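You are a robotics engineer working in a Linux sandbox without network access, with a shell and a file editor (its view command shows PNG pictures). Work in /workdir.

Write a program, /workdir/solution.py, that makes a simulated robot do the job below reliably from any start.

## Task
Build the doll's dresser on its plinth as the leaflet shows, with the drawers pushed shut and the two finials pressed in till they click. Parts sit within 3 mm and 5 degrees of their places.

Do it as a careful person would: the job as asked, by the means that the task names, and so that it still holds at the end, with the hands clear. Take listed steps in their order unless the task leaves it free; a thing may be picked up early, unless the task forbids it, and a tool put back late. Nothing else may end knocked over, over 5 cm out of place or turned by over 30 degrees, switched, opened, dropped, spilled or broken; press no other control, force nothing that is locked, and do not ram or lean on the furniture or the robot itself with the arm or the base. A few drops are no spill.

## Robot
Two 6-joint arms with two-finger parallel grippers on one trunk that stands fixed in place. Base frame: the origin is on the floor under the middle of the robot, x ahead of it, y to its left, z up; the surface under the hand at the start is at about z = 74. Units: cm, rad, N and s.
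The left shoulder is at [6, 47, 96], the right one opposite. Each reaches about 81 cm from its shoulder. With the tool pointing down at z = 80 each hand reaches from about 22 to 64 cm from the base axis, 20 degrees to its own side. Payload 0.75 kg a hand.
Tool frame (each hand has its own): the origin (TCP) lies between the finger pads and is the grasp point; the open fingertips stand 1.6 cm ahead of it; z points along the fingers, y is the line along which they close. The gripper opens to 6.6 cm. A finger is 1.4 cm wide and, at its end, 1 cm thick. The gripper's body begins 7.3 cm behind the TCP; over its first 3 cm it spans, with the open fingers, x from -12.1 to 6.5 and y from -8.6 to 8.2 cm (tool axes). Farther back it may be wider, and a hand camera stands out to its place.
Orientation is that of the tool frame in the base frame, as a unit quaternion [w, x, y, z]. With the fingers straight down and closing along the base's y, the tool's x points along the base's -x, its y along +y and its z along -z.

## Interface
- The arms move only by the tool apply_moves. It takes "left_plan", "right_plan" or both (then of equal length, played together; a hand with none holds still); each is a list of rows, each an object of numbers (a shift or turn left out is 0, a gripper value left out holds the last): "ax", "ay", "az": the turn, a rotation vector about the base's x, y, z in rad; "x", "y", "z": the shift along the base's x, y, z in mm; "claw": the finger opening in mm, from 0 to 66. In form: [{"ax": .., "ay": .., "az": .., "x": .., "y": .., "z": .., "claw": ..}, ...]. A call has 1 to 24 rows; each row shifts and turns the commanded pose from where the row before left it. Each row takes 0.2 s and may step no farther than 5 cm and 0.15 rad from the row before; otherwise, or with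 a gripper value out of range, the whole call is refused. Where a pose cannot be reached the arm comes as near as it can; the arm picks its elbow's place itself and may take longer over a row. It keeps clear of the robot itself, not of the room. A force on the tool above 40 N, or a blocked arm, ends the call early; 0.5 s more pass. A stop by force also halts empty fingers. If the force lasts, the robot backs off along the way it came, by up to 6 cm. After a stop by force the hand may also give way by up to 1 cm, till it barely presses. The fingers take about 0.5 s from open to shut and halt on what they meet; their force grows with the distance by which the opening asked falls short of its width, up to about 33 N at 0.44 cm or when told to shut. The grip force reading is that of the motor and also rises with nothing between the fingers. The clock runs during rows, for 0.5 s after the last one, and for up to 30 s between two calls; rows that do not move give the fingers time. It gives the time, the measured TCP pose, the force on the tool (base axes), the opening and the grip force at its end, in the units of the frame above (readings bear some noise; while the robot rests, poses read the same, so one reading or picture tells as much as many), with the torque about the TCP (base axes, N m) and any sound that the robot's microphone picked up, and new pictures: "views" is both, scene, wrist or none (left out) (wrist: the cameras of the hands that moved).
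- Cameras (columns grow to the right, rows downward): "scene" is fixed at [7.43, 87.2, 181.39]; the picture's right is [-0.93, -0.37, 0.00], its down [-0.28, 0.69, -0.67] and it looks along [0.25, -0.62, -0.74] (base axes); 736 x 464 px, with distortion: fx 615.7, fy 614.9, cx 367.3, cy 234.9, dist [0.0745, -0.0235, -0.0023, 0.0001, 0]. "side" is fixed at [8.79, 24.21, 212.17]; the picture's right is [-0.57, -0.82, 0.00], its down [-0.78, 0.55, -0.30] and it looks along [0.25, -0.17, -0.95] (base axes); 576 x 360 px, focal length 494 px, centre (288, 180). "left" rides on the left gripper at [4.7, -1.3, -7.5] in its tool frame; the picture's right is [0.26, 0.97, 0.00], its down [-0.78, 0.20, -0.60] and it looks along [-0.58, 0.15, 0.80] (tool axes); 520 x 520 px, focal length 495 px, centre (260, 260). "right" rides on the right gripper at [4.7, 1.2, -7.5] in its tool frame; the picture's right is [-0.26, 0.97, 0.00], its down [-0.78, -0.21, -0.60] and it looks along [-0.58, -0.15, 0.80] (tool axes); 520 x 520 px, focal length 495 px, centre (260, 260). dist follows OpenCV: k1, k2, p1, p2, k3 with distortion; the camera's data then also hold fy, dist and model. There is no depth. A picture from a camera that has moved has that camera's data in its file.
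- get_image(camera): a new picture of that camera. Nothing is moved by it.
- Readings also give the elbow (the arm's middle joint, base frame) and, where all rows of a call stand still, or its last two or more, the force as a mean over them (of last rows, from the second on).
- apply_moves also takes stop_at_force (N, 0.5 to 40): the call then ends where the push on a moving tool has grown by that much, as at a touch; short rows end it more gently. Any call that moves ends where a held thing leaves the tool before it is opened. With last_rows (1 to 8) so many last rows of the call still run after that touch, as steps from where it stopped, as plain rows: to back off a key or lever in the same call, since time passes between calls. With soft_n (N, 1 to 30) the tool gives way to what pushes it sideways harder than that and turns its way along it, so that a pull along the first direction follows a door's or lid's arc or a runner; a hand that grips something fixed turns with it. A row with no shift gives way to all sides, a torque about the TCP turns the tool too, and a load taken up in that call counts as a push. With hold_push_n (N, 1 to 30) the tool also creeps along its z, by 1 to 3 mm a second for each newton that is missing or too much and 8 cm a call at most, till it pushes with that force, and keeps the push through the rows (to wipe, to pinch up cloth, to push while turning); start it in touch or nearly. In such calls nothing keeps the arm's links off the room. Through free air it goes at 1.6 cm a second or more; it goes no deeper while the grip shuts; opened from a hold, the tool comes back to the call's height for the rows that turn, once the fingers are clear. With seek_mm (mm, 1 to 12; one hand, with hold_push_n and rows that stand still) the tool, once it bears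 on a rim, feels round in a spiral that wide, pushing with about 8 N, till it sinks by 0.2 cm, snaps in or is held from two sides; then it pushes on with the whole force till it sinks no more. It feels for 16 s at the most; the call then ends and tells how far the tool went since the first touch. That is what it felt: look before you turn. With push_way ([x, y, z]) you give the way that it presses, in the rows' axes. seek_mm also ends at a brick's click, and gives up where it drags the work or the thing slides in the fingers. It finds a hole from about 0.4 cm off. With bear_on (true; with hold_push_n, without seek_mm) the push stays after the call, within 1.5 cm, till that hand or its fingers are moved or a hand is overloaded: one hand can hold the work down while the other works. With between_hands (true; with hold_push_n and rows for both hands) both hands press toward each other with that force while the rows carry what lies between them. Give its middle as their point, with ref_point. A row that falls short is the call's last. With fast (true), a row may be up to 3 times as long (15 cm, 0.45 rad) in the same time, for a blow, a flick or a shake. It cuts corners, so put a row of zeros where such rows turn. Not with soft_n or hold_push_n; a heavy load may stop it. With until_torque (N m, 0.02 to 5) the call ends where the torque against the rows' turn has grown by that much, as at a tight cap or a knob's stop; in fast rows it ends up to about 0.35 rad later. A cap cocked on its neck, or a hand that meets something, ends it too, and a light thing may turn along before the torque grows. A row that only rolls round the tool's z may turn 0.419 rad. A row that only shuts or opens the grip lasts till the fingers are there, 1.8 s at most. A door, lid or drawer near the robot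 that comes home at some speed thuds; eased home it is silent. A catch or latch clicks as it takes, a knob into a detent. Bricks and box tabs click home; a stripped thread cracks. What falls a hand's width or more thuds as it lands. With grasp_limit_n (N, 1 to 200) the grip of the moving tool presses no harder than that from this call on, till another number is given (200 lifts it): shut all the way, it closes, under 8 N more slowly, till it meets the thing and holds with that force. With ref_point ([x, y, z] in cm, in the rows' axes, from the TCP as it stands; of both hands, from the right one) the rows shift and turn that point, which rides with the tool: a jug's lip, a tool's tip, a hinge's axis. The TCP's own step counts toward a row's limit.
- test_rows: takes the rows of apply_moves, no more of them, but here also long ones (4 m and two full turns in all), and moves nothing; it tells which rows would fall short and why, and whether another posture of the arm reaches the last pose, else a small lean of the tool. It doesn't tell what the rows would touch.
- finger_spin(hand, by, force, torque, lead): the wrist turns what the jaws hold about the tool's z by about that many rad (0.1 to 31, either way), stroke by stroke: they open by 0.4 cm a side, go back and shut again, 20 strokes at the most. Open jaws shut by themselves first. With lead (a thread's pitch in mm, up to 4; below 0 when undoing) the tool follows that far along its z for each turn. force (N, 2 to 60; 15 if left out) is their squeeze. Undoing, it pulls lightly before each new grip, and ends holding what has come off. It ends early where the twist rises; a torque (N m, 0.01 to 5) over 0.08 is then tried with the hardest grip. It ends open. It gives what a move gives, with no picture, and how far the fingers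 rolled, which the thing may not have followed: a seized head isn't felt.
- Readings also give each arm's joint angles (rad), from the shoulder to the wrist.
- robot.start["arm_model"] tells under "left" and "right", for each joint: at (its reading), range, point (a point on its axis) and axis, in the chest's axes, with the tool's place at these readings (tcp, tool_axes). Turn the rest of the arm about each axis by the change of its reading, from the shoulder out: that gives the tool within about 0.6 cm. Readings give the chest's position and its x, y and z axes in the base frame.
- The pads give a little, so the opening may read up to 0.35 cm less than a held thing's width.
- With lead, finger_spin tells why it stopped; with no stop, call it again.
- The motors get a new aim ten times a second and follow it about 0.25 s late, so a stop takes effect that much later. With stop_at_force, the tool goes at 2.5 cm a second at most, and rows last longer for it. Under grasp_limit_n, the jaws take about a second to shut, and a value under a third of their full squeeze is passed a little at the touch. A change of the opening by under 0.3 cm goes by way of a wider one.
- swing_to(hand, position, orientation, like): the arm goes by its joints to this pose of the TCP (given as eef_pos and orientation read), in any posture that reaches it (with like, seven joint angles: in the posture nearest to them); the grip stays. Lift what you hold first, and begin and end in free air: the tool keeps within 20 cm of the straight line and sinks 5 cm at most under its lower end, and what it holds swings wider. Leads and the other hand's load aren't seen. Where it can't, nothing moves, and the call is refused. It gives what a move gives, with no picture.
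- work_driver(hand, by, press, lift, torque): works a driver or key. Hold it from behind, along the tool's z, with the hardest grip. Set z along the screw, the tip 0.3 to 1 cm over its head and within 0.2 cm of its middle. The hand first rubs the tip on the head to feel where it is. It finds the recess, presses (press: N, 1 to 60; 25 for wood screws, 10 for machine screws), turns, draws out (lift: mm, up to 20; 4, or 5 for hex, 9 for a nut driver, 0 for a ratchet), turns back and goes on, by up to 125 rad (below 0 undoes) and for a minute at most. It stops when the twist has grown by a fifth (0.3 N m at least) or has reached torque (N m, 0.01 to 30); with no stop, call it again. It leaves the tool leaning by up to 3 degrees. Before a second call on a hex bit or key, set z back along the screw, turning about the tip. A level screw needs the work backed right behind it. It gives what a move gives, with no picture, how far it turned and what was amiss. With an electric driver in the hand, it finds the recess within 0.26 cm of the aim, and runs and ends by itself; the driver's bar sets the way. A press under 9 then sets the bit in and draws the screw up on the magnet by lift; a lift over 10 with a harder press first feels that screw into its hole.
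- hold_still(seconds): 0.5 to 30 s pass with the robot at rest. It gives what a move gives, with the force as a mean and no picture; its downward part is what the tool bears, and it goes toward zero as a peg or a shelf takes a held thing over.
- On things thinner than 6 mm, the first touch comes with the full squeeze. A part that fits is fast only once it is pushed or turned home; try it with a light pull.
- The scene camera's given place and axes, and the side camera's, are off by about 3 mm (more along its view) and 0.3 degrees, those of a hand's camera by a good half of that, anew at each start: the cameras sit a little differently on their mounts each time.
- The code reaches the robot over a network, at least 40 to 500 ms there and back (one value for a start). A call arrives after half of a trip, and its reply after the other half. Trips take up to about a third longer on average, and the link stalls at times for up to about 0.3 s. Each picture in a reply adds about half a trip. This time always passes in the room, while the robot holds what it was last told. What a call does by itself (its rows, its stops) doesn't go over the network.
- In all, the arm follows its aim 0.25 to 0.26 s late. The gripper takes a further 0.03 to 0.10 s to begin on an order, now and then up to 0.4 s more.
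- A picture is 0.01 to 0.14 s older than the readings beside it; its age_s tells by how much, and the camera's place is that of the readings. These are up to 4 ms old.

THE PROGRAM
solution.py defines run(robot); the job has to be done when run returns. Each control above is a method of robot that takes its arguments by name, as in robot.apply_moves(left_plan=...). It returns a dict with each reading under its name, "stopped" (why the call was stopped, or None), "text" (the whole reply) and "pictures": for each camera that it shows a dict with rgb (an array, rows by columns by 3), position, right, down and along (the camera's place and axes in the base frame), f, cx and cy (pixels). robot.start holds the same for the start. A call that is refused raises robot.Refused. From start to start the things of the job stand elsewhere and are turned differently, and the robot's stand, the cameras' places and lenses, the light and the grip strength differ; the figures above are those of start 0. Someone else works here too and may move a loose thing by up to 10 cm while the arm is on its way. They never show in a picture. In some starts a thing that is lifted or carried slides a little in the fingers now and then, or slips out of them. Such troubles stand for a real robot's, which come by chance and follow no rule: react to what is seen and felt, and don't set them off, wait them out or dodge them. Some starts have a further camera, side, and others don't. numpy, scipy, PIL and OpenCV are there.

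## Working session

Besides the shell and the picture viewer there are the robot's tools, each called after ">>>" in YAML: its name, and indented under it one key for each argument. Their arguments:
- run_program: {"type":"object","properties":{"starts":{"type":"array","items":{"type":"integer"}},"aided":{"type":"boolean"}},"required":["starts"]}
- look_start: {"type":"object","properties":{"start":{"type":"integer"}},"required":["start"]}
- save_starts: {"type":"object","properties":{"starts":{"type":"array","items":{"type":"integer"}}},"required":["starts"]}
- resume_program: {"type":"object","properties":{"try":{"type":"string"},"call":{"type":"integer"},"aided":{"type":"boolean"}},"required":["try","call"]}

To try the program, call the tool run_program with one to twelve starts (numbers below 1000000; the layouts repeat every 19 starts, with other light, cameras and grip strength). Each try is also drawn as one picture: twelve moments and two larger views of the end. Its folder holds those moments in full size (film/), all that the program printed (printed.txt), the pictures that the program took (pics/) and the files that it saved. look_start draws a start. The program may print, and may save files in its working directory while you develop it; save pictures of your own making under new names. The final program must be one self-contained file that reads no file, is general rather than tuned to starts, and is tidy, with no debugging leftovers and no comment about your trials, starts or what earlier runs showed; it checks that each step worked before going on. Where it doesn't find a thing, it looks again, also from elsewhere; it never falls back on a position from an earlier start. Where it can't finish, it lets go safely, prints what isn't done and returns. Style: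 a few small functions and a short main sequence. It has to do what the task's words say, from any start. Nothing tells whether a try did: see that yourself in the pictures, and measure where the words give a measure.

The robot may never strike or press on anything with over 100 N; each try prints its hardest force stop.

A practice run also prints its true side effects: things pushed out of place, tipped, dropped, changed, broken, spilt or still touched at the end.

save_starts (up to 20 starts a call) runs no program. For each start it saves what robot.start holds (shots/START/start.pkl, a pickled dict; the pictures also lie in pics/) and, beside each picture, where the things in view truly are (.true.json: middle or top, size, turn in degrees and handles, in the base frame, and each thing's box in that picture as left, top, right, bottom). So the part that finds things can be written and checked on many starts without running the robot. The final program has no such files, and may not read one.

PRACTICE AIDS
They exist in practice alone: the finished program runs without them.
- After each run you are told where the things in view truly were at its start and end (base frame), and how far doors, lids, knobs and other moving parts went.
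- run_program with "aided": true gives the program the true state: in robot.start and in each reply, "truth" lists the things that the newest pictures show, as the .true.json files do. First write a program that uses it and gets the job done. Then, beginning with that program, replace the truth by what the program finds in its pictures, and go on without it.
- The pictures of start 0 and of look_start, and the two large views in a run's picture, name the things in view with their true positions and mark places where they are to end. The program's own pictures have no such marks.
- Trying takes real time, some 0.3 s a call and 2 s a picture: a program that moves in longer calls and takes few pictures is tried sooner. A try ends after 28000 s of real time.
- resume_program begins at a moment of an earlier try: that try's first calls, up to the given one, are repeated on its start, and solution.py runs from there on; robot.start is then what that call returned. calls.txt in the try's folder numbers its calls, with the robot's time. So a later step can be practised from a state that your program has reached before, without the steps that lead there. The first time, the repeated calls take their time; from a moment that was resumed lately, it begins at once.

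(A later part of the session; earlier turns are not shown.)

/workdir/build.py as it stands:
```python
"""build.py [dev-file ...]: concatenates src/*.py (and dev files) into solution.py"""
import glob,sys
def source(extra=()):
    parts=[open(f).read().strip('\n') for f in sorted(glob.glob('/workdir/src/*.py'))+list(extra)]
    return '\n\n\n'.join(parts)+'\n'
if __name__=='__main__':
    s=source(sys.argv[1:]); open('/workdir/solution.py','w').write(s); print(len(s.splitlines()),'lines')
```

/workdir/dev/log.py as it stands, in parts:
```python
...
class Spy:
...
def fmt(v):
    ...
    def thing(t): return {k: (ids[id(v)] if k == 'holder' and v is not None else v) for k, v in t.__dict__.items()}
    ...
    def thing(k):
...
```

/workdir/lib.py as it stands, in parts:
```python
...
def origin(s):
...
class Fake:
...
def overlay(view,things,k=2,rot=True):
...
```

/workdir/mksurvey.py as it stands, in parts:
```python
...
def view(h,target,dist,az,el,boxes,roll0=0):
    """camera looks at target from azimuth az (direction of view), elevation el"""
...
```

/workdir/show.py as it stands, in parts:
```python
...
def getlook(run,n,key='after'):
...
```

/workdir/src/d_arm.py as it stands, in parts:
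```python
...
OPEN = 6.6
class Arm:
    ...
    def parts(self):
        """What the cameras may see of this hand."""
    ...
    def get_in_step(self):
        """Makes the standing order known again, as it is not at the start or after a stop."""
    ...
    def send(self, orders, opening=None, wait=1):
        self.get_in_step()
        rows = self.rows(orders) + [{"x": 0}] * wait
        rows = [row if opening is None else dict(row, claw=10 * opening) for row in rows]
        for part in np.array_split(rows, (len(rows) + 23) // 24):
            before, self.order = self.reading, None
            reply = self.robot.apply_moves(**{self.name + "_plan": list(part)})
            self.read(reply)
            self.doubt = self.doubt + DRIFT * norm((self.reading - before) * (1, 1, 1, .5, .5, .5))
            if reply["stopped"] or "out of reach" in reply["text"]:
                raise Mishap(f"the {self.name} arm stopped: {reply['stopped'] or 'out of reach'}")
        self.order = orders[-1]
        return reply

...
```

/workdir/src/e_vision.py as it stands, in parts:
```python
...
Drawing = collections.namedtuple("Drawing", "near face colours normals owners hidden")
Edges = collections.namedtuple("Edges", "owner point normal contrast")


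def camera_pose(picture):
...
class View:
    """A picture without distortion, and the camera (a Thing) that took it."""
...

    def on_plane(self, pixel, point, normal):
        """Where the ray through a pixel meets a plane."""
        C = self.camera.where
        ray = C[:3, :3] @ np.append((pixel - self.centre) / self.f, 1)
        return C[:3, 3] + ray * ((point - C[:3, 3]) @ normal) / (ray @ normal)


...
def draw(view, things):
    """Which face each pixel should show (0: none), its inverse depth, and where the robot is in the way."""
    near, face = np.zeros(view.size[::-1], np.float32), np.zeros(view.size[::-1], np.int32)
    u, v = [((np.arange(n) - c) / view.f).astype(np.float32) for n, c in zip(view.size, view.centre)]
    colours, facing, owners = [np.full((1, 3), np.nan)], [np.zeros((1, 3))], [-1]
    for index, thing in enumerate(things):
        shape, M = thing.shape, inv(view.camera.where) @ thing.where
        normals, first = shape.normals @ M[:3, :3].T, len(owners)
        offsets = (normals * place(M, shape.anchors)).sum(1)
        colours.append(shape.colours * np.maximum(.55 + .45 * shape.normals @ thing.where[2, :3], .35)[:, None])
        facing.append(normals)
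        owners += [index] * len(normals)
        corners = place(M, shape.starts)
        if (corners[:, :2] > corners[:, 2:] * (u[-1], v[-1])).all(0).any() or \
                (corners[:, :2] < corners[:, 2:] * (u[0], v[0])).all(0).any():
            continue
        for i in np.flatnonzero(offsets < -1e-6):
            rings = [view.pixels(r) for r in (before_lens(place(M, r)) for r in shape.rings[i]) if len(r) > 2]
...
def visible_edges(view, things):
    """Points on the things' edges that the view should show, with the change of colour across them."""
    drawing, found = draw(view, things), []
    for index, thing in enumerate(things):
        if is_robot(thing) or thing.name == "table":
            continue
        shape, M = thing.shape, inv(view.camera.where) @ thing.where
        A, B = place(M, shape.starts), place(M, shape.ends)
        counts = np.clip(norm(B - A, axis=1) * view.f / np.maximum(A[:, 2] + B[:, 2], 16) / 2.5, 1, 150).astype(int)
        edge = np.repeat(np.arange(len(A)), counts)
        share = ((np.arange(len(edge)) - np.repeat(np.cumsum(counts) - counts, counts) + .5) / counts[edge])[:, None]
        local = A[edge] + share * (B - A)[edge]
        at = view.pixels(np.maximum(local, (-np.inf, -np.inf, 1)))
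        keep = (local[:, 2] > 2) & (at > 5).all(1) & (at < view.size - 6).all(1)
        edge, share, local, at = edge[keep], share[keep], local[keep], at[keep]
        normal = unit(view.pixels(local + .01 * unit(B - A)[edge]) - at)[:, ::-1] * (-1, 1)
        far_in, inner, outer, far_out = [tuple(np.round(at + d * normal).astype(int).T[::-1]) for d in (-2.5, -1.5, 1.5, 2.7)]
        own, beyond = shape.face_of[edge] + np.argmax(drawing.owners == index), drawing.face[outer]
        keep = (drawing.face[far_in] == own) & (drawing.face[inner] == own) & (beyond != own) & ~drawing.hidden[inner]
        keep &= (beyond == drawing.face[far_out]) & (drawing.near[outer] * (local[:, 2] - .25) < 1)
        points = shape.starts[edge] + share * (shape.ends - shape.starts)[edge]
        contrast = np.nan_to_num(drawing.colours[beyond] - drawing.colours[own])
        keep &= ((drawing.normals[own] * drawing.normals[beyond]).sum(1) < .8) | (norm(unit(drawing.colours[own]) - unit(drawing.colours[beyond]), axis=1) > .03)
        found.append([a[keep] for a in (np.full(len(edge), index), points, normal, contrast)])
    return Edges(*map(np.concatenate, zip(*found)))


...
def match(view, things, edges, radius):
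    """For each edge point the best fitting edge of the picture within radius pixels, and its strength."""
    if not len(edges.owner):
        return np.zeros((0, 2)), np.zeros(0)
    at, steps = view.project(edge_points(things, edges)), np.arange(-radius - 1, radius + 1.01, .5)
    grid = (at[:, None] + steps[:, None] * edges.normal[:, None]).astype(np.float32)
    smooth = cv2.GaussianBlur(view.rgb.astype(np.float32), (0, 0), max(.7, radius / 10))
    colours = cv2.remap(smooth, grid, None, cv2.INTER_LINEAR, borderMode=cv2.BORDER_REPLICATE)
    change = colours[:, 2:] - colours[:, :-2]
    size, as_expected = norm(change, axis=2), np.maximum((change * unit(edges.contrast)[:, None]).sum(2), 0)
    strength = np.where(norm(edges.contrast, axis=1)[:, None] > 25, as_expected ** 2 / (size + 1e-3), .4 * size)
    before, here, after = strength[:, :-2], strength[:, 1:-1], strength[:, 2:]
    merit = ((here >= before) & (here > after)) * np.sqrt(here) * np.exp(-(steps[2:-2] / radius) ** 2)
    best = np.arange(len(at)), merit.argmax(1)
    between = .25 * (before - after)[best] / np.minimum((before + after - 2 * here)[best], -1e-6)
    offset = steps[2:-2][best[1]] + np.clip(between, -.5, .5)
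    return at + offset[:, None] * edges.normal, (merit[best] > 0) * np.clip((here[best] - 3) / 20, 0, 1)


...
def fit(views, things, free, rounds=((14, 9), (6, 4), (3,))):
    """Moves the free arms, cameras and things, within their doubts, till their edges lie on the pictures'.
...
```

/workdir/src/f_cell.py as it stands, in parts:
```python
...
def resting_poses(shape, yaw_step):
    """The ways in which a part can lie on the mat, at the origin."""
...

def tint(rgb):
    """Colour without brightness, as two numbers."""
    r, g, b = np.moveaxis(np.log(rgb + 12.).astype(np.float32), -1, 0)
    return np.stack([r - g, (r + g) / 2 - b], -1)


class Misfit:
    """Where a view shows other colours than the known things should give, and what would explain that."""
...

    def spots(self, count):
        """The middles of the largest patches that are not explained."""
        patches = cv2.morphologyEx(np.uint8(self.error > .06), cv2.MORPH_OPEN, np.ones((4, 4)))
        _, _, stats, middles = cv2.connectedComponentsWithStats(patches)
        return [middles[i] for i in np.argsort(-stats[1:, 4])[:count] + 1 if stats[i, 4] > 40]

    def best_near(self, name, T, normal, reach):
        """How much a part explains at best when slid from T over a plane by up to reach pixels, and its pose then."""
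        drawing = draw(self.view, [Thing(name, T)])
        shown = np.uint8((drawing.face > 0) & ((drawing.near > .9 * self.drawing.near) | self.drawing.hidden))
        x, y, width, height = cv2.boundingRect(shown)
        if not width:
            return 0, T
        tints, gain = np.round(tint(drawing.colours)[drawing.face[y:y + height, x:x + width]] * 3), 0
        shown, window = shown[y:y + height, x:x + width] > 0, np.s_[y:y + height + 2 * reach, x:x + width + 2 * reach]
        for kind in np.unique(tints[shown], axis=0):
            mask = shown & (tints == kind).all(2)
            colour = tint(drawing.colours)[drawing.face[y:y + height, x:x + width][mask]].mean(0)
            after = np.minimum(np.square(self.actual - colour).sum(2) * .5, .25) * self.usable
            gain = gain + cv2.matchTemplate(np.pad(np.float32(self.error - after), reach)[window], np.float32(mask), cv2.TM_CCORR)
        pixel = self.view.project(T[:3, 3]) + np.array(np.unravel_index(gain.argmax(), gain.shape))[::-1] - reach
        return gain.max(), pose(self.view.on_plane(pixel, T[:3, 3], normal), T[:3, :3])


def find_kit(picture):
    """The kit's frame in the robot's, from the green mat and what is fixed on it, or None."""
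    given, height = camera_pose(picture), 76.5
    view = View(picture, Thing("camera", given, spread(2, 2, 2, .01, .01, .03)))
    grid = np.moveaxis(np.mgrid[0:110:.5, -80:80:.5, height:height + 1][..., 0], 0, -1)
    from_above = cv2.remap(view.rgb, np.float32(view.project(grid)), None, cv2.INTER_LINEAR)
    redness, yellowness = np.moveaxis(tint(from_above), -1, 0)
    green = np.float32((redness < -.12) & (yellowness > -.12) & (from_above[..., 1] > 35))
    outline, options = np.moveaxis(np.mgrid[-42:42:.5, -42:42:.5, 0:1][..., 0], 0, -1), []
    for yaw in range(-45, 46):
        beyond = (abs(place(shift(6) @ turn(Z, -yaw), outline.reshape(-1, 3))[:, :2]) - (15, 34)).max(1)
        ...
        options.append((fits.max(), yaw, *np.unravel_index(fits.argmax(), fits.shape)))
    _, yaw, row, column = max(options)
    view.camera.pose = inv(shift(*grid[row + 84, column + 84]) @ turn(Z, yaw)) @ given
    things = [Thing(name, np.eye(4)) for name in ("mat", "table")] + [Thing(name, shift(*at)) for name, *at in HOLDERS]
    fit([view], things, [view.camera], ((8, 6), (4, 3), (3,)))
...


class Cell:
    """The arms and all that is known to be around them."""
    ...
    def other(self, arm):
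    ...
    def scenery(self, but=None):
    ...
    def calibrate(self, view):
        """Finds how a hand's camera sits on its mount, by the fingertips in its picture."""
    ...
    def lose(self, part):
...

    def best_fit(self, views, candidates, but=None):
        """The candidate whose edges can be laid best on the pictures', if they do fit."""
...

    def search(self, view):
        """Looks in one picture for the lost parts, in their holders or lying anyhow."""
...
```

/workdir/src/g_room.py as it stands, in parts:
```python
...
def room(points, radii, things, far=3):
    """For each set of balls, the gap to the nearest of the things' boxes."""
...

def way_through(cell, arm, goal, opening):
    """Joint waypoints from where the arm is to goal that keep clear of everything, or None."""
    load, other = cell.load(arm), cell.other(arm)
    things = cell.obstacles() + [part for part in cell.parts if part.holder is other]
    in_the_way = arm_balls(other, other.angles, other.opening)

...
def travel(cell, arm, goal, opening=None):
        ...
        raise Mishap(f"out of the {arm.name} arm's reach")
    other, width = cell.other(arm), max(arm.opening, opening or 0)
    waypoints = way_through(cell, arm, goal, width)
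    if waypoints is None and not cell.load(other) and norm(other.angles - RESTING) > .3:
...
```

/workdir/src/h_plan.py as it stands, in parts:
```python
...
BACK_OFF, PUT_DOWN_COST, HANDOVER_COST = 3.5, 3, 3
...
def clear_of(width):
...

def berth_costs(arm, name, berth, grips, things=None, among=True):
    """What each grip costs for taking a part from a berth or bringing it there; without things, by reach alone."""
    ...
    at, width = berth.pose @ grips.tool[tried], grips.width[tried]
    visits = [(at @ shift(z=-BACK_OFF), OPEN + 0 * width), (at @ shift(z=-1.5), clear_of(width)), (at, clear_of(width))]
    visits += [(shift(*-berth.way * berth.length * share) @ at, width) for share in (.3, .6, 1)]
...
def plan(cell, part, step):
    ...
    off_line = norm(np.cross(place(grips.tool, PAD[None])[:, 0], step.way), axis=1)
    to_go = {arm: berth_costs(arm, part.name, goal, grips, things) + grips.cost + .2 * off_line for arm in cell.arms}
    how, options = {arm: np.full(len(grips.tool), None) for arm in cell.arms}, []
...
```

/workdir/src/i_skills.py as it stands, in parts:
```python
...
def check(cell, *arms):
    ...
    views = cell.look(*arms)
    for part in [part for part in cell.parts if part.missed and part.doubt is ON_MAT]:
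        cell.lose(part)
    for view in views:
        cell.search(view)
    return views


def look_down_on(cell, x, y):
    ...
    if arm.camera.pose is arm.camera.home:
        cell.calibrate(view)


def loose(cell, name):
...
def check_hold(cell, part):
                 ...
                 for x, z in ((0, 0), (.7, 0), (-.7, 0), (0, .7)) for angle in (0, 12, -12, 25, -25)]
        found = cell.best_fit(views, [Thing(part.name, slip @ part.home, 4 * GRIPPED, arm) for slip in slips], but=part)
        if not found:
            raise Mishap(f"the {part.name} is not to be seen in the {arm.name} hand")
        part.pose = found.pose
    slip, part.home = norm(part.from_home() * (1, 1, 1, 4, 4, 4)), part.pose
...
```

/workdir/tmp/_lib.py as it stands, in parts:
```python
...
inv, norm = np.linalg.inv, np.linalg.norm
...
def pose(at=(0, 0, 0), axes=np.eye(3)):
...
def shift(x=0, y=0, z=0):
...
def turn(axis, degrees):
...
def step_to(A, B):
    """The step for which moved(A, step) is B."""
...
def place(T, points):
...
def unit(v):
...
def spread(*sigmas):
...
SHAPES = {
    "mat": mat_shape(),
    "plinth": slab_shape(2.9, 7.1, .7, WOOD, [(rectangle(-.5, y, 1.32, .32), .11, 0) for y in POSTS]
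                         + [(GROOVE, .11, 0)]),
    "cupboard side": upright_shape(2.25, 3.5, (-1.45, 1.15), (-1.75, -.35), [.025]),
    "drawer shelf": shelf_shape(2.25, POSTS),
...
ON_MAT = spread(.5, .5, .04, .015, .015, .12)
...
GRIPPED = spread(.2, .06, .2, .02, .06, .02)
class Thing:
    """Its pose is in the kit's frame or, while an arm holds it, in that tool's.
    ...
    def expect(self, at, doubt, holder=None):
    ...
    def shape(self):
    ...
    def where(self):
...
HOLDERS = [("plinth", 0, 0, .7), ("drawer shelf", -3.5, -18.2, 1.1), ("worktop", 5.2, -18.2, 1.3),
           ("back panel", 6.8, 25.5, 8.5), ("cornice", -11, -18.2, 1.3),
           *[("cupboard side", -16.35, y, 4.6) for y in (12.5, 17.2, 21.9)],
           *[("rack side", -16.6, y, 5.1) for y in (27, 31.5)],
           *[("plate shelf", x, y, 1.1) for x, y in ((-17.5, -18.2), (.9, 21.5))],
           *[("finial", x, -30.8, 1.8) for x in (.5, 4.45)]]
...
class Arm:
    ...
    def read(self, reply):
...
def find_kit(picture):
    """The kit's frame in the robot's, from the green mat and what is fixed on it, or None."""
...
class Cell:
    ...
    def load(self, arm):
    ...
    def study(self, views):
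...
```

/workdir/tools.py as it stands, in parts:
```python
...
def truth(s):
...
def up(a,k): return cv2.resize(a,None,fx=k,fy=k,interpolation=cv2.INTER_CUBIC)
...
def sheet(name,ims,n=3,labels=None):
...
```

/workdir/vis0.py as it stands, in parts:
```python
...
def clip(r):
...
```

View /workdir/tmp/a.png

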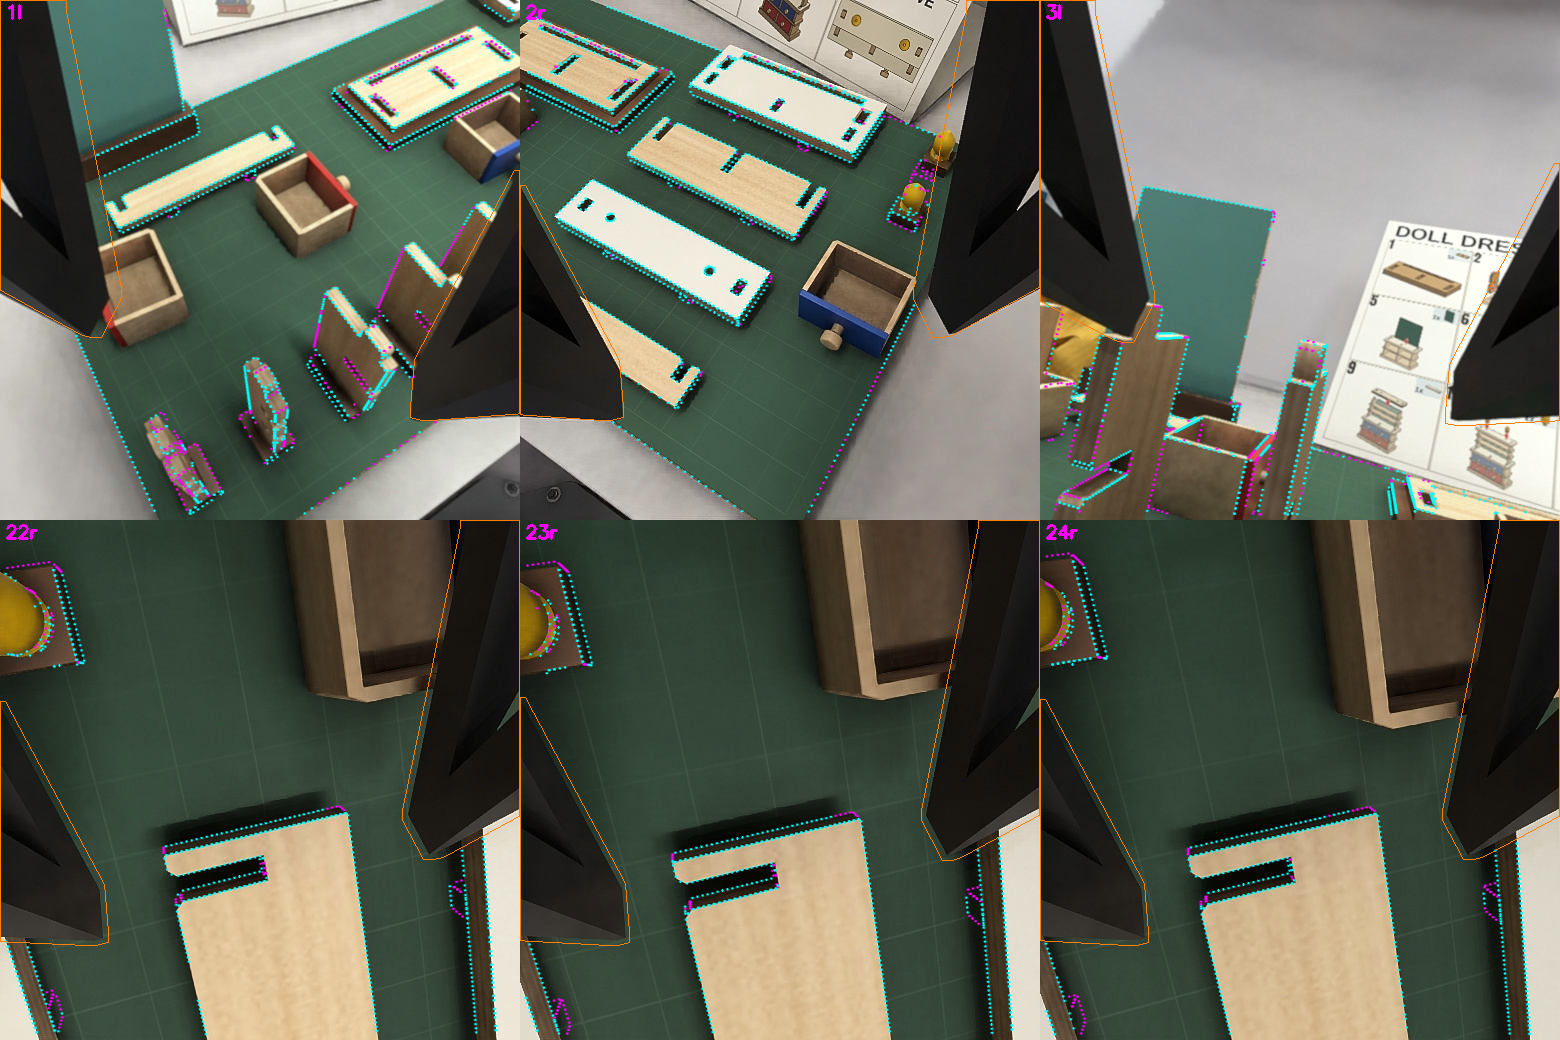

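```bash
cd /workdir && cat > tmp/t8.py <<'EOF'
import sys; sys.path.insert(0,'/workdir')
from show import *
for n in (2,3,4,12,13,22):
    c,views=getlook('008_start7',n,'after')
    print(n,c.lost,[(p.name,p.pose[:3,3].round(1).tolist(),np.degrees(step_to(np.eye(4),p.pose)[3:]).round().tolist(),int(p.edges_found),int(p.edges_in_view)) for p in c.parts if p.name.endswith('drawer')])
EOF
python3 tmp/t8.py; cat tmp/t1.py; ls shots | tr '\n' ' '
```

```text
2 [] [('red drawer', [-5.4, 16.4, 1.5], [-1.0, 0.0, 90.0], 0, 0), ('red drawer', [-5.1, 30.0, 1.5], [0.0, -0.0, -96.0], 0, 0), ('blue drawer', [-8.4, 1.5, 1.5], [-0.0, -0.0, -1.0], 1, 6), ('blue drawer', [-5.4, 16.4, 1.5], [-0.0, 0.0, 90.0], 0, 0)]
3 [] [('red drawer', [-5.3, 16.4, 1.5], [-1.0, 0.0, 90.0], 34, 52), ('red drawer', [-5.2, 30.0, 1.5], [0.0, -0.0, -97.0], 9, 26), ('blue drawer', [-8.4, 1.5, 1.5], [-0.0, -0.0, -2.0], 5, 5), ('blue drawer', [-5.4, 16.4, 1.5], [-0.0, 0.0, 90.0], 77, 102)]
4 [] [('red drawer', [-5.4, 16.3, 1.5], [-1.0, 0.0, 91.0], 5, 5), ('red drawer', [-5.1, 30.0, 1.5], [0.0, -0.0, -96.0], 0, 0), ('blue drawer', [-8.4, 1.5, 1.5], [-0.0, -0.0, -2.0], 140, 192), ('blue drawer', [-5.4, 16.3, 1.5], [-0.0, 0.0, 90.0], 10, 12)]
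12 [] [('red drawer', [-5.4, 16.4, 1.5], [-1.0, 0.0, 90.0], 0, 0), ('red drawer', [-5.1, 30.0, 1.5], [0.0, -0.0, -96.0], 0, 0), ('blue drawer', [-8.4, 1.5, 1.5], [-0.0, -0.0, -2.0], 0, 0), ('blue drawer', [-5.4, 16.4, 1.5], [-0.0, 0.0, 90.0], 0, 0)]
13 [] [('red drawer', [-5.4, 16.5, 1.5], [-1.0, 0.0, 90.0], 19, 20), ('red drawer', [-5.1, 30.0, 1.5], [0.0, -0.0, -96.0], 5, 13), ('blue drawer', [-8.4, 1.6, 1.5], [0.0, -0.0, -2.0], 245, 315), ('blue drawer', [-5.4, 16.4, 1.5], [-0.0, 0.0, 89.0], 6, 7)]
22 [] [('red drawer', [-5.4, 16.4, 1.5], [-1.0, 0.0, 90.0], 0, 0), ('red drawer', [-5.1, 30.0, 1.5], [0.0, -0.0, -96.0], 0, 0), ('blue drawer', [-8.4, 1.5, 1.5], [-0.0, -0.0, -2.0], 0, 0), ('blue drawer', [-5.4, 16.4, 1.5], [-0.0, 0.0, 90.0], 0, 0)]
import sys; sys.path.insert(0,'/workdir')
from lib import *
import lib
f0=lib.fit; ims=[]
def fit2(views,things,free,*a,**k):
    b=overlay(views[0],things,1,False); r=f0(views,things,free,*a,**k); print([(t.edges_in_view,t.edges_found) for t in things[:3]]); ims.append(b); ims.append(overlay(views[0],things,1,False)); return r
lib.fit=fit2
for s in (12,1): find_kit(load(s)['pictures']['scene'])
sheet('a',ims,2)
0 1 10 11 12 13 14 15 16 17 18 2 3 4 5 6 7 8 9 
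```

```bash
cd /workdir && python3 - <<'EOF'
def sub(f,a,b,n=1):
    s=open(f).read(); assert a in s,(f,a); open(f,'w').write(s.replace(a,b,n))
f='src/e_vision.py'
sub(f,"np.nan_to_num(drawing.colours[beyond] - drawing.colours[own])","np.nan_to_num(np.log((drawing.colours[beyond] + 12) / (drawing.colours[own] + 12)))")
sub(f,'''    size, as_expected = norm(change, axis=2), np.maximum((change * unit(edges.contrast)[:, None]).sum(2), 0)
    strength = np.where(norm(edges.contrast, axis=1)[:, None] > 25, as_expected ** 2 / (size + 1e-3), .4 * size)
''','''    likeness = (unit(change / (colours[:, 1:-1] + 12) @ HUE_FIRST) * unit(edges.contrast @ HUE_FIRST)[:, None]).sum(2)
    strength = norm(change, axis=2) * np.where(norm(edges.contrast, axis=1)[:, None] > .15, np.maximum(likeness, 0) ** 2, .4)
''')
sub(f,'''Edges = collections.namedtuple("Edges", "owner point normal contrast")
''','''Edges = collections.namedtuple("Edges", "owner point normal contrast")
HUE_FIRST = np.eye(3) - .6 / 3
''')
sub(f,"np.maximum(.55 + .45 * shape.normals @ thing.where[2, :3], .35)","(SHADE + (1 - SHADE) * shape.normals @ thing.where[2, :3]).clip(.35)")
sub(f,"HUE_FIRST = ","SHADE = .6\nHUE_FIRST = ")
EOF
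cat > tmp/t9.py <<'EOF'
import sys; sys.path.insert(0,'/workdir')
from show import *
import lib
f0=lib.fit; last={}
def fit2(views,things,free,*a,**k):
    r=f0(views,things,free,*a,**k); last['r']=(sum(t.edges_found for t in things)/sum(t.edges_in_view for t in things)); last['k']=free[0].pose; return r
lib.fit=fit2
for sh,hf in ((.6,0),(.6,.6),(.72,.6),(.6,.8),(.72,0)):
    lib.SHADE=sh; lib.HUE_FIRST=np.eye(3)-hf/3
    out=[]
    for s in range(0,19,2):
        p=load(s)['pictures']['scene']; find_kit(p); k=camera_pose(p)@inv(last['k']); out.append((last['r'],norm(k[:3,3]-origin(s))))
    out=np.array(out); r=[]
    for run,n in [('008_start7',n) for n in (1,2,3,4,12,13,18,22)]:
        c,views=getlook(run,n,'before'); c.parts=[p for p in c.parts if not p.name.endswith('drawer')]; c.study(views); ev=c.parts+c.fixtures
        r.append(sum(p.edges_found for p in ev)/sum(p.edges_in_view for p in ev))
    print(sh,hf,out[:,0],out[:,1],np.array(r),flush=True)
EOF
python3 tmp/t9.py
```

```text
Traceback (most recent call last):
  File "/workdir/tmp/t9.py", line 15, in <module>
    c,views=getlook(run,n,'before'); c.parts=[p for p in c.parts if not p.name.endswith('drawer')]; c.study(views); ev=c.parts+c.fixtures
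                                                                                                    ~~~~~~~^^^^^^^
  File "/workdir/tmp/_lib.py", line 829, in study
    for arm, doubt in zip(self.arms, fit(views, self.scenery(), self.arms + self.parts)):
                                     ~~~^^^^^^^^^^^^^^^^^^^^^^^^^^^^^^^^^^^^^^^^^^^^^^^
  File "/workdir/tmp/t9.py", line 6, in fit2
    r=f0(views,things,free,*a,**k); last['r']=(sum(t.edges_found for t in things)/sum(t.edges_in_view for t in things)); last['k']=free[0].pose; return r
                                                                                                                                   ^^^^^^^^^^^^
AttributeError: 'Arm' object has no attribute 'pose'
```

```bash
cd /workdir && sed -i "s/last\['k'\]=free\[0\].pose/last['k']=free[0].where/" tmp/t9.py && python3 tmp/t9.py
```

```text
0.6 0 [0.04 0.04 0.09 0.02 0.21 0.05 0.02 0.48 0.1  0.03] [61.77 83.23 55.62 57.65  4.61 55.99 81.63  1.35 79.22 76.04] [0.75 0.91 0.71 0.85 0.71 0.81 0.74 0.85]
0.6 0.6 [0.01 0.06 0.04 0.02 0.24 0.04 0.02 0.54 0.02 0.02] [62.03 79.59 58.54 59.21  3.73 56.66 81.41  1.34 80.13 78.04] [0.82 0.91 0.72 0.85 0.78 0.84 0.77 0.86]
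0.72 0.6 [0.02 0.07 0.05 0.02 0.33 0.03 0.02 0.53 0.05 0.02] [60.37 79.53 67.54 60.23  2.55 57.41 83.14  1.14 81.04 79.86] [0.8  0.9  0.71 0.85 0.76 0.85 0.77 0.86]
0.6 0.8 [0.02 0.04 0.02 0.03 0.21 0.   0.03 0.53 0.02 0.02] [61.43 82.31 63.88 58.79  4.18 60.83 81.59  1.53 81.19 80.96] [0.8  0.89 0.73 0.84 0.81 0.81 0.77 0.84]
0.72 0 [0.06 0.05 0.08 0.03 0.26 0.04 0.04 0.48 0.08 0.04] [58.92 79.34 56.82 58.82  3.84 55.73 81.69  1.31 80.   74.86] [0.75 0.9  0.7  0.85 0.71 0.82 0.74 0.85]
```

```bash
cd /workdir && python3 - <<'EOF'
def sub(f,a,b,n=1):
    s=open(f).read(); assert a in s,(f,a); open(f,'w').write(s.replace(a,b,n))
f='src/f_cell.py'
sub(f,'Thing("camera", given, spread(2, 2, 2, .01, .01, .03))','Thing("camera", given)')
sub(f,"    view.camera.pose = inv(shift(*grid[row + 84, column + 84]) @ turn(Z, yaw)) @ given\n","    view.camera.expect(inv(shift(*grid[row + 84, column + 84]) @ turn(Z, yaw)) @ given, spread(2, 2, 2, .01, .01, .03))\n")
EOF
python3 tmp/t9.py
```

```text
0.6 0 [0.77 0.77 0.85 0.73 0.8  0.78 0.73 0.82 0.71 0.76] [0.34 0.74 0.09 0.35 0.36 0.69 0.52 0.13 0.8  0.08] [0.75 0.91 0.71 0.85 0.71 0.81 0.74 0.85]
0.6 0.6 [0.85 0.85 0.9  0.78 0.83 0.81 0.82 0.88 0.8  0.84] [0.28 0.73 0.18 0.33 0.27 0.72 0.55 0.15 0.8  0.1 ] [0.82 0.91 0.72 0.85 0.78 0.84 0.77 0.86]
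0.72 0.6 [0.83 0.87 0.87 0.79 0.82 0.79 0.78 0.88 0.8  0.84] [0.31 0.73 0.22 0.36 0.31 0.71 0.52 0.12 0.81 0.09] [0.8  0.9  0.71 0.85 0.76 0.85 0.77 0.86]
0.6 0.8 [0.86 0.81 0.88 0.72 0.82 0.77 0.85 0.88 0.78 0.86] [0.31 0.74 0.42 0.35 0.3  0.72 0.56 0.14 0.82 0.17] [0.8  0.89 0.73 0.84 0.81 0.81 0.77 0.84]
0.72 0 [0.75 0.75 0.79 0.76 0.77 0.68 0.67 0.82 0.72 0.73] [0.44 0.75 0.34 0.37 0.33 0.75 0.5  0.12 0.82 0.08] [0.75 0.9  0.7  0.85 0.71 0.82 0.74 0.85]
```

```bash
cd /workdir && python3 - <<'EOF'
def sub(f,a,b,n=1):
    s=open(f).read(); assert a in s,(f,a); open(f,'w').write(s.replace(a,b,n))
f='src/e_vision.py'
sub(f,"SHADE = .6\n","")
sub(f,"(SHADE + (1 - SHADE) * shape.normals","(.6 + .4 * shape.normals")
f='src/d_arm.py'
sub(f,'''        self.get_in_step()
        rows = self.rows(orders) + [{"x": 0}] * wait
        rows = [row if opening is None else dict(row, claw=10 * opening) for row in rows]
''','''        """Fingers that are to close do so at once, fingers that are to open only at the end."""
        self.get_in_step()
        rows = self.rows(orders) + [{"x": 0}] * wait
        if opening is not None:
            first = 0 if opening < self.opening else len(rows) - wait - 1
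            rows[first:] = [dict(row, claw=10 * opening) for row in rows[first:]]
''')
f='src/g_room.py'
sub(f,"    other, width = cell.other(arm), max(arm.opening, opening or 0)\n    waypoints = way_through(cell, arm, goal, width)","    other = cell.other(arm)\n    waypoints = way_through(cell, arm, goal)")
sub(f,"way_through(cell, arm, goal, width)","way_through(cell, arm, goal)")
sub(f,"def way_through(cell, arm, goal, opening):","def way_through(cell, arm, goal):")
sub(f,"    load, other = cell.load(arm), cell.other(arm)\n","    load, other, opening = cell.load(arm), cell.other(arm), arm.opening\n")
f='src/h_plan.py'
sub(f,"def berth_costs(arm, name, berth, grips, things=None, among=True):","def berth_costs(arm, name, berth, grips, things=None, among=True, opening=OPEN):")
sub(f,"(at @ shift(z=-BACK_OFF), OPEN + 0 * width)","(at @ shift(z=-BACK_OFF), np.maximum(opening, clear_of(width)))")
sub(f,"berth_costs(arm, part.name, goal, grips, things)","berth_costs(arm, part.name, goal, grips, things, opening=0)")
sub(f,"[-.55]","[-.65]")
f='src/f_cell.py'
s=open(f).read()
a=s.index('    def search')
s=s[:a]+'''    def identify(self, view, misfit, spot):
        """The lost part that explains a spot of the picture, in its holder or lying anyhow."""
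        for upright in (True, False):
            options = [(*misfit.best_near(name, shift(*at), 1), name) for name, *at in HOLDERS if name in self.lost]
            for name in sorted(set(self.lost)):
                for T in [T for T in resting_poses(SHAPES[name], 20) if (T[2, 2] > .9) == upright]:
                    at = misfit.view.on_plane(spot, T[2, 3])
                    at = at if on_mat(at) else misfit.view.on_plane(spot, T[2, 3] - 1.8)
                    options.append((*misfit.best_near(name, pose(at, T[:3, :3]), 20), name))
            options.sort(key=lambda option: -option[0])
            candidates = [Thing(name, T, ON_MAT) for gain, T, name in options[:5] if gain > 5]
            found = [(misfit.best_near(part.name, part.pose, 1)[0], part) for part in self.fitting([view], candidates)
                     if room(place(part.pose, part.shape.points)[None], 0, self.parts)[0] > -.2]
            gain, part = max(found, key=lambda pair: pair[0], default=(0, None))
            if gain > 5:
                return part

    def search(self, view):
        """Looks in one picture for the lost parts."""
        tried = []
        while self.lost and len(tried) < 6:
            misfit = Misfit(view, self.scenery())
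            spots = [spot for spot in misfit.spots() if all(norm(spot - old) > 12 for old in tried)]
            if not spots:
                return
            tried.append(spots[0])
            part = self.identify(view, misfit, spots[0])
            if part:
                part.home = part.pose
                self.parts.append(part)
                self.lost.remove(part.name)
'''
a=s.index('    def best_fit'); b=s.index('    def identify')
s=s[:a]+'''    def fitting(self, views, candidates, but=None):
        """Those candidates whose edges can be laid on the pictures', the best first."""
        for part in candidates:
            fit(views, self.scenery(but) + [part], [part], ((10, 6), (4, 3)))
        return sorted([part for part in candidates if part.edges_found > max(25, .6 * part.edges_in_view)],
                      key=lambda part: part.edges_in_view - 3 * part.edges_found)

'''+s[b:]
s=s.replace('''    def spots(self, count):
        """The middles of the largest patches that are not explained."""''','''    def spots(self):
        """The middles of the patches on or near the mat that are not explained, the largest first."""''')
s=s.replace("np.argsort(-stats[1:, 4])[:count] + 1 if stats[i, 4] > 40]","np.argsort(-stats[1:, 4]) + 1\n                if stats[i, 4] > 40 and on_mat(self.view.on_plane(middles[i], 0) - 4 * X * 0, (2, 12))]")
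s=s.replace(" - 4 * X * 0","")
s=s.replace("def best_near(self, name, T, normal, reach):","def best_near(self, name, T, reach):").replace("slid from T over a plane by","slid from T by")
s=s.replace("self.view.on_plane(pixel, T[:3, 3], normal)","self.view.on_plane(pixel, T[2, 3])")
s=s.replace('''def tint(rgb):''','''def on_mat(point, margin=0):
    return (abs(point[:2] - (-6, 0)) < np.add((15, 34), margin)).all()


def tint(rgb):''')
open(f,'w').write(s)
f='src/e_vision.py'
sub(f,'''    def on_plane(self, pixel, point, normal):
        """Where the ray through a pixel meets a plane."""''','''    def on_plane(self, pixel, height):
        """Where the ray through a pixel meets a level plane."""''')
sub(f,"ray * ((point - C[:3, 3]) @ normal) / (ray @ normal)","ray * (height - C[2, 3]) / ray[2]")
f='src/i_skills.py'
sub(f,'''        found = cell.best_fit(views, [Thing(part.name, slip @ part.home, 4 * GRIPPED, arm) for slip in slips], but=part)''','''        found = cell.fitting(views, [Thing(part.name, slip @ part.home, 4 * GRIPPED, arm) for slip in slips], but=part)''')
sub(f,"part.pose = found.pose","part.pose = found[0].pose")
sub(f,'''    for part in [part for part in cell.parts if part.missed and part.doubt is ON_MAT]:
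        cell.lose(part)
    for view in views:
        cell.search(view)
    return views
''','''    gone = [part for part in cell.parts if part.missed and part.doubt is ON_MAT]
    for part in gone:
        cell.lose(part)
    for view in views if gone else ():
        cell.search(view)
    return views
''')
sub(f,'''        cell.calibrate(view)
''','''        cell.calibrate(view)
    cell.search(view)
''')
EOF
cat > tmp/t10.py <<'EOF'
import sys; sys.path.insert(0,'/workdir')
from show import *
def report(c,s):
    tr=[t for t in truth(s) if 'doll' in t['name']]
    for p in c.parts:
        if p.name.endswith('drawer'):
            t=min(tr,key=lambda t:norm(np.array(t['centre'])-origin(s)-p.pose[:3,3]))
            T=shift(*(np.array(t['centre'])-origin(s)))@turn(Z,t['yaw']+90)
            print('     ',p.name,t['name'][:4],fmt(step_to(T,p.pose)),p.edges_found,p.edges_in_view)
for s in range(int(sys.argv[1]),19,2):
    st=load(s); c=Cell(Fake(st),shift(*origin(s)))
    for arm in c.arms:
        v=View(st['pictures'][arm.name],arm.camera); c.study([v]); ev=c.parts+c.fixtures; t=time.time()
        c.search(v); print(s,arm.name,sum(p.edges_found for p in ev),sum(p.edges_in_view for p in ev),c.lost,round(time.time()-t))
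    report(c,s)
if sys.argv[1]=='1':
  c,v=getlook('008_start7',1); c.search(v[0]); print(c.lost); report(c,7)
  c2,v=getlook('008_start7',2); c2.parts=c.parts; c2.lost=c.lost; c2.search(v[0]); print(c2.lost); report(c2,7)
EOF
export OMP_NUM_THREADS=1 OPENBLAS_NUM_THREADS=1; python3 tmp/t10.py 0 > tmp/o0 2>&1 & python3 tmp/t10.py 1 > tmp/o1 2>&1; wait; cat tmp/o0 tmp/o1
```

```text
0 left 886.0 1243.0 ['blue drawer', 'blue drawer'] 9
0 right 832.0 973.0 [] 3
      red drawer red  -0.2 +0.5 +0.3|+0.2 -0.0 +0.3 0.0 0.0
      red drawer red  +0.4 +0.4 +0.3|+0.1 +0.0 +0.3 0.0 0.0
      blue drawer blue +0.5 -0.2 +0.2|-0.1 -0.0 +0.3 205.0 239.0
      blue drawer blue +0.7 -0.2 +0.2|-0.1 +0.1 +0.4 181.0 200.0
2 left 889.0 1064.0 ['blue drawer', 'blue drawer'] 10
2 right 401.0 480.0 [] 5
      red drawer red  +0.4 +0.2 +0.3|-0.0 -0.1 -0.6 0.0 0.0
      red drawer red  +0.5 +0.2 +0.3|-0.0 -0.0 -0.5 0.0 0.0
      blue drawer blue +0.5 -0.2 +0.2|+0.2 +0.1 +0.2 84.0 96.0
      blue drawer blue +0.3 -0.2 +0.3|+0.0 -0.0 +0.1 58.0 62.0
4 left 728.0 840.0 ['blue drawer', 'blue drawer'] 14
4 right 543.0 662.0 [] 3
      red drawer red  +0.4 +0.4 +0.3|+0.1 +0.0 +0.0 0.0 0.0
      red drawer red  +0.5 +0.1 +0.3|+0.1 -0.1 -0.2 0.0 0.0
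      blue drawer blue +0.6 -0.2 +0.2|-0.2 +0.1 +0.1 220.0 252.0
      blue drawer blue +0.6 -0.1 +0.3|-0.2 +0.1 +0.1 89.0 95.0
6 left 925.0 1180.0 ['blue drawer', 'blue drawer'] 7
6 right 728.0 867.0 [] 2
      red drawer red  +0.4 -0.1 +0.3|-0.1 -0.0 -0.2 0.0 0.0
      red drawer red  +0.2 -0.2 +0.3|-0.1 -0.1 -0.1 0.0 0.0
      blue drawer blue +0.1 -0.2 +0.2|-0.1 -0.0 +0.1 205.0 217.0
      blue drawer blue +0.2 -0.1 +0.2|-0.1 -0.2 +0.2 167.0 177.0
8 left 885.0 1073.0 ['blue drawer', 'blue drawer'] 9
8 right 670.0 766.0 [] 2
      red drawer red  -0.4 +0.8 +0.3|-0.1 -0.1 -0.4 0.0 0.0
      red drawer red  -0.4 +0.9 +0.3|-0.1 +0.0 -0.0 0.0 0.0
      blue drawer blue +0.3 -0.3 +0.3|-0.2 +0.1 +0.2 173.0 184.0
      blue drawer blue +0.5 -0.1 +0.3|+0.0 -0.1 +0.5 151.0 161.0
10 left 711.0 769.0 ['red drawer'] 13
10 right 323.0 432.0 ['red drawer'] 13
      blue drawer red  -0.2 -0.2 +0.3|+0.0 +0.1 +0.1 0.0 0.0
      red drawer red  +0.1 +0.5 +0.3|+0.2 -0.1 -0.4 0.0 0.0
      blue drawer red  -0.2 -0.2 +0.3|-0.0 -0.0 +0.1 0.0 0.0
12 left 724.0 835.0 ['blue drawer'] 12
12 right 358.0 461.0 [] 5
      red drawer red  -0.3 -0.7 +0.4|+0.0 -0.3 -0.2 0.0 0.0
      red drawer red  -0.3 +0.3 +0.4|+0.7 -0.3 -0.6 0.0 0.0
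      blue drawer red  -0.5 +0.1 +0.3|+0.0 -0.1 +0.4 0.0 0.0
      blue drawer blue +0.2 -0.4 +0.1|+0.1 +0.1 +0.1 201.0 213.0
14 left 938.0 1171.0 ['blue drawer', 'blue drawer'] 11
14 right 303.0 340.0 ['blue drawer'] 2
      red drawer red  +0.5 +0.2 +0.3|+0.0 -0.1 +0.4 0.0 0.0
      red drawer red  +0.6 +0.9 +0.4|+0.3 -0.7 +0.7 0.0 0.0
      blue drawer blue -0.2 -0.5 +0.3|+0.1 -0.1 -0.0 170.0 186.0
16 left 1051.0 1248.0 ['blue drawer', 'blue drawer'] 12
16 right 570.0 705.0 [] 3
      red drawer red  -0.1 +0.1 +0.3|-0.2 -0.0 +0.4 0.0 0.0
      red drawer red  -0.1 +0.1 +0.3|-0.1 -0.2 +0.4 0.0 0.0
      blue drawer blue +0.5 +0.7 +0.3|-0.1 +0.0 +0.1 130.0 152.0
      blue drawer blue +0.4 +0.2 +0.3|-0.2 -0.2 +0.1 139.0 164.0
18 left 1027.0 1314.0 ['blue drawer', 'blue drawer'] 7
18 right 591.0 761.0 [] 2
      red drawer red  -0.2 -0.3 +0.3|-0.1 -0.2 -0.2 0.0 0.0
      red drawer red  -0.1 +0.3 +0.3|+0.2 +0.1 +1.0 0.0 0.0
      blue drawer blue +1.4 +0.8 +0.2|+0.0 +0.1 -0.3 164.0 193.0
      blue drawer blue +1.0 -0.2 +0.3|-0.1 -0.1 -0.8 100.0 130.0
1 left 781.0 901.0 [] 5
1 right 425.0 527.0 [] 0
      blue drawer blue -0.2 +0.5 +0.3|-0.4 -0.1 +0.4 0.0 0.0
      red drawer red  +0.2 +0.6 +0.3|+0.0 +0.0 -0.5 0.0 0.0
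      blue drawer red  -0.5 +0.3 +0.3|+0.1 -0.3 -0.1 0.0 0.0
      red drawer blue -0.3 +0.6 +0.3|-0.1 -0.1 -0.1 0.0 0.0
3 left 846.0 914.0 ['blue drawer', 'blue drawer'] 15
3 right 642.0 820.0 [] 2
      red drawer red  -0.5 +0.2 +0.2|+0.0 +0.1 +0.2 0.0 0.0
      red drawer red  -0.6 +0.2 +0.3|+0.0 +0.1 +0.5 0.0 0.0
      blue drawer blue +0.8 +0.1 +0.2|-0.0 +0.1 +0.2 156.0 180.0
      blue drawer blue +0.4 -0.0 +0.2|-0.1 -0.0 -0.0 131.0 158.0
5 left 912.0 1080.0 ['blue drawer', 'blue drawer'] 16
5 right 454.0 547.0 ['blue drawer', 'blue drawer'] 1
      red drawer red  -0.0 +0.4 +0.3|+0.1 -0.1 -1.4 0.0 0.0
      red drawer red  +0.3 +0.1 +0.3|+0.1 -0.2 -0.1 0.0 0.0
7 left 1010.0 1335.0 ['blue drawer'] 10
7 right 818.0 923.0 [] 1
      red drawer red  +0.4 +0.2 +0.3|+0.1 -0.1 +0.5 0.0 0.0
      blue drawer blue -0.2 +0.3 +0.3|-0.2 -0.0 -0.5 0.0 0.0
      red drawer red  +0.4 +0.2 +0.2|+0.1 -0.1 +0.5 0.0 0.0
      blue drawer blue +0.4 -0.4 +0.3|+0.1 -0.2 +0.7 140.0 146.0
9 left 972.0 1279.0 ['blue drawer', 'blue drawer'] 10
9 right 445.0 496.0 [] 2
      red drawer red  +0.1 +0.2 +0.3|+0.1 -0.1 +0.6 0.0 0.0
      red drawer red  +0.1 +0.4 +0.3|+0.1 -0.0 +0.4 0.0 0.0
      blue drawer blue +0.2 -0.5 +0.3|+0.0 -0.1 +0.3 151.0 153.0
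      blue drawer blue +1.3 +0.7 +0.3|+0.0 -0.0 -88.8 30.0 33.0
11 left 994.0 1204.0 ['blue drawer'] 9
11 right 757.0 884.0 [] 1
      blue drawer blue -0.0 +0.1 +0.1|+0.1 -0.1 +0.5 0.0 0.0
      red drawer red  +0.5 -0.2 +0.3|+0.2 -0.3 -0.1 0.0 0.0
      red drawer red  +0.4 -0.3 +0.3|-0.0 -0.1 -0.1 0.0 0.0
      blue drawer blue +0.2 -0.1 +0.2|-0.2 -0.0 +0.3 193.0 228.0
13 left 1105.0 1272.0 ['red drawer', 'blue drawer'] 18
13 right 785.0 889.0 ['red drawer'] 6
      blue drawer blue +0.1 +0.2 +0.3|-0.1 -0.1 +0.3 0.0 0.0
      red drawer red  +0.2 -0.1 +0.3|-0.0 -0.1 +0.0 0.0 0.0
      blue drawer blue +0.9 -0.3 +0.2|-0.0 +0.0 -0.2 160.0 177.0
15 left 1034.0 1265.0 ['blue drawer', 'blue drawer'] 4
15 right 442.0 508.0 [] 3
      red drawer red  -0.3 +0.4 +0.2|+0.0 +0.1 +0.3 0.0 0.0
      red drawer red  -0.6 +0.6 +0.3|+0.1 +0.1 +0.6 0.0 0.0
      blue drawer blue +0.1 -0.2 +0.3|-0.5 -0.0 +0.4 198.0 221.0
      blue drawer blue +0.1 -0.1 +0.2|-0.1 -0.0 +0.1 166.0 181.0
17 left 930.0 1100.0 ['blue drawer'] 9
17 right 455.0 543.0 [] 1
      red drawer red  -0.4 +0.3 +0.3|-0.2 -0.8 -0.0 0.0 0.0
      red drawer red  +0.2 +0.7 +0.2|-0.0 -0.0 -0.3 0.0 0.0
      blue drawer red  -0.8 +0.2 +0.3|-0.1 -0.2 -0.6 0.0 0.0
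      blue drawer blue -0.3 +0.0 +0.2|-0.2 -0.2 -0.1 168.0 191.0
[]
      red drawer red  +0.1 +0.1 +0.3|-0.5 -0.3 -0.2 77.0 116.0
      red drawer red  +0.3 -0.6 +0.3|-0.2 -0.4 -1.3 125.0 158.0
      blue drawer blue -0.2 -0.4 +0.3|-0.3 -0.0 +0.5 118.0 149.0
      blue drawer red  +0.1 +0.3 +0.3|-0.1 -0.0 +0.4 76.0 112.0
[]
      red drawer red  +0.1 +0.1 +0.3|-0.5 -0.3 -0.2 77.0 116.0
      red drawer red  +0.3 -0.6 +0.3|-0.2 -0.4 -1.3 125.0 158.0
      blue drawer blue -0.2 -0.4 +0.3|-0.3 -0.0 +0.5 118.0 149.0
      blue drawer red  +0.1 +0.3 +0.3|-0.1 -0.0 +0.4 76.0 112.0
```

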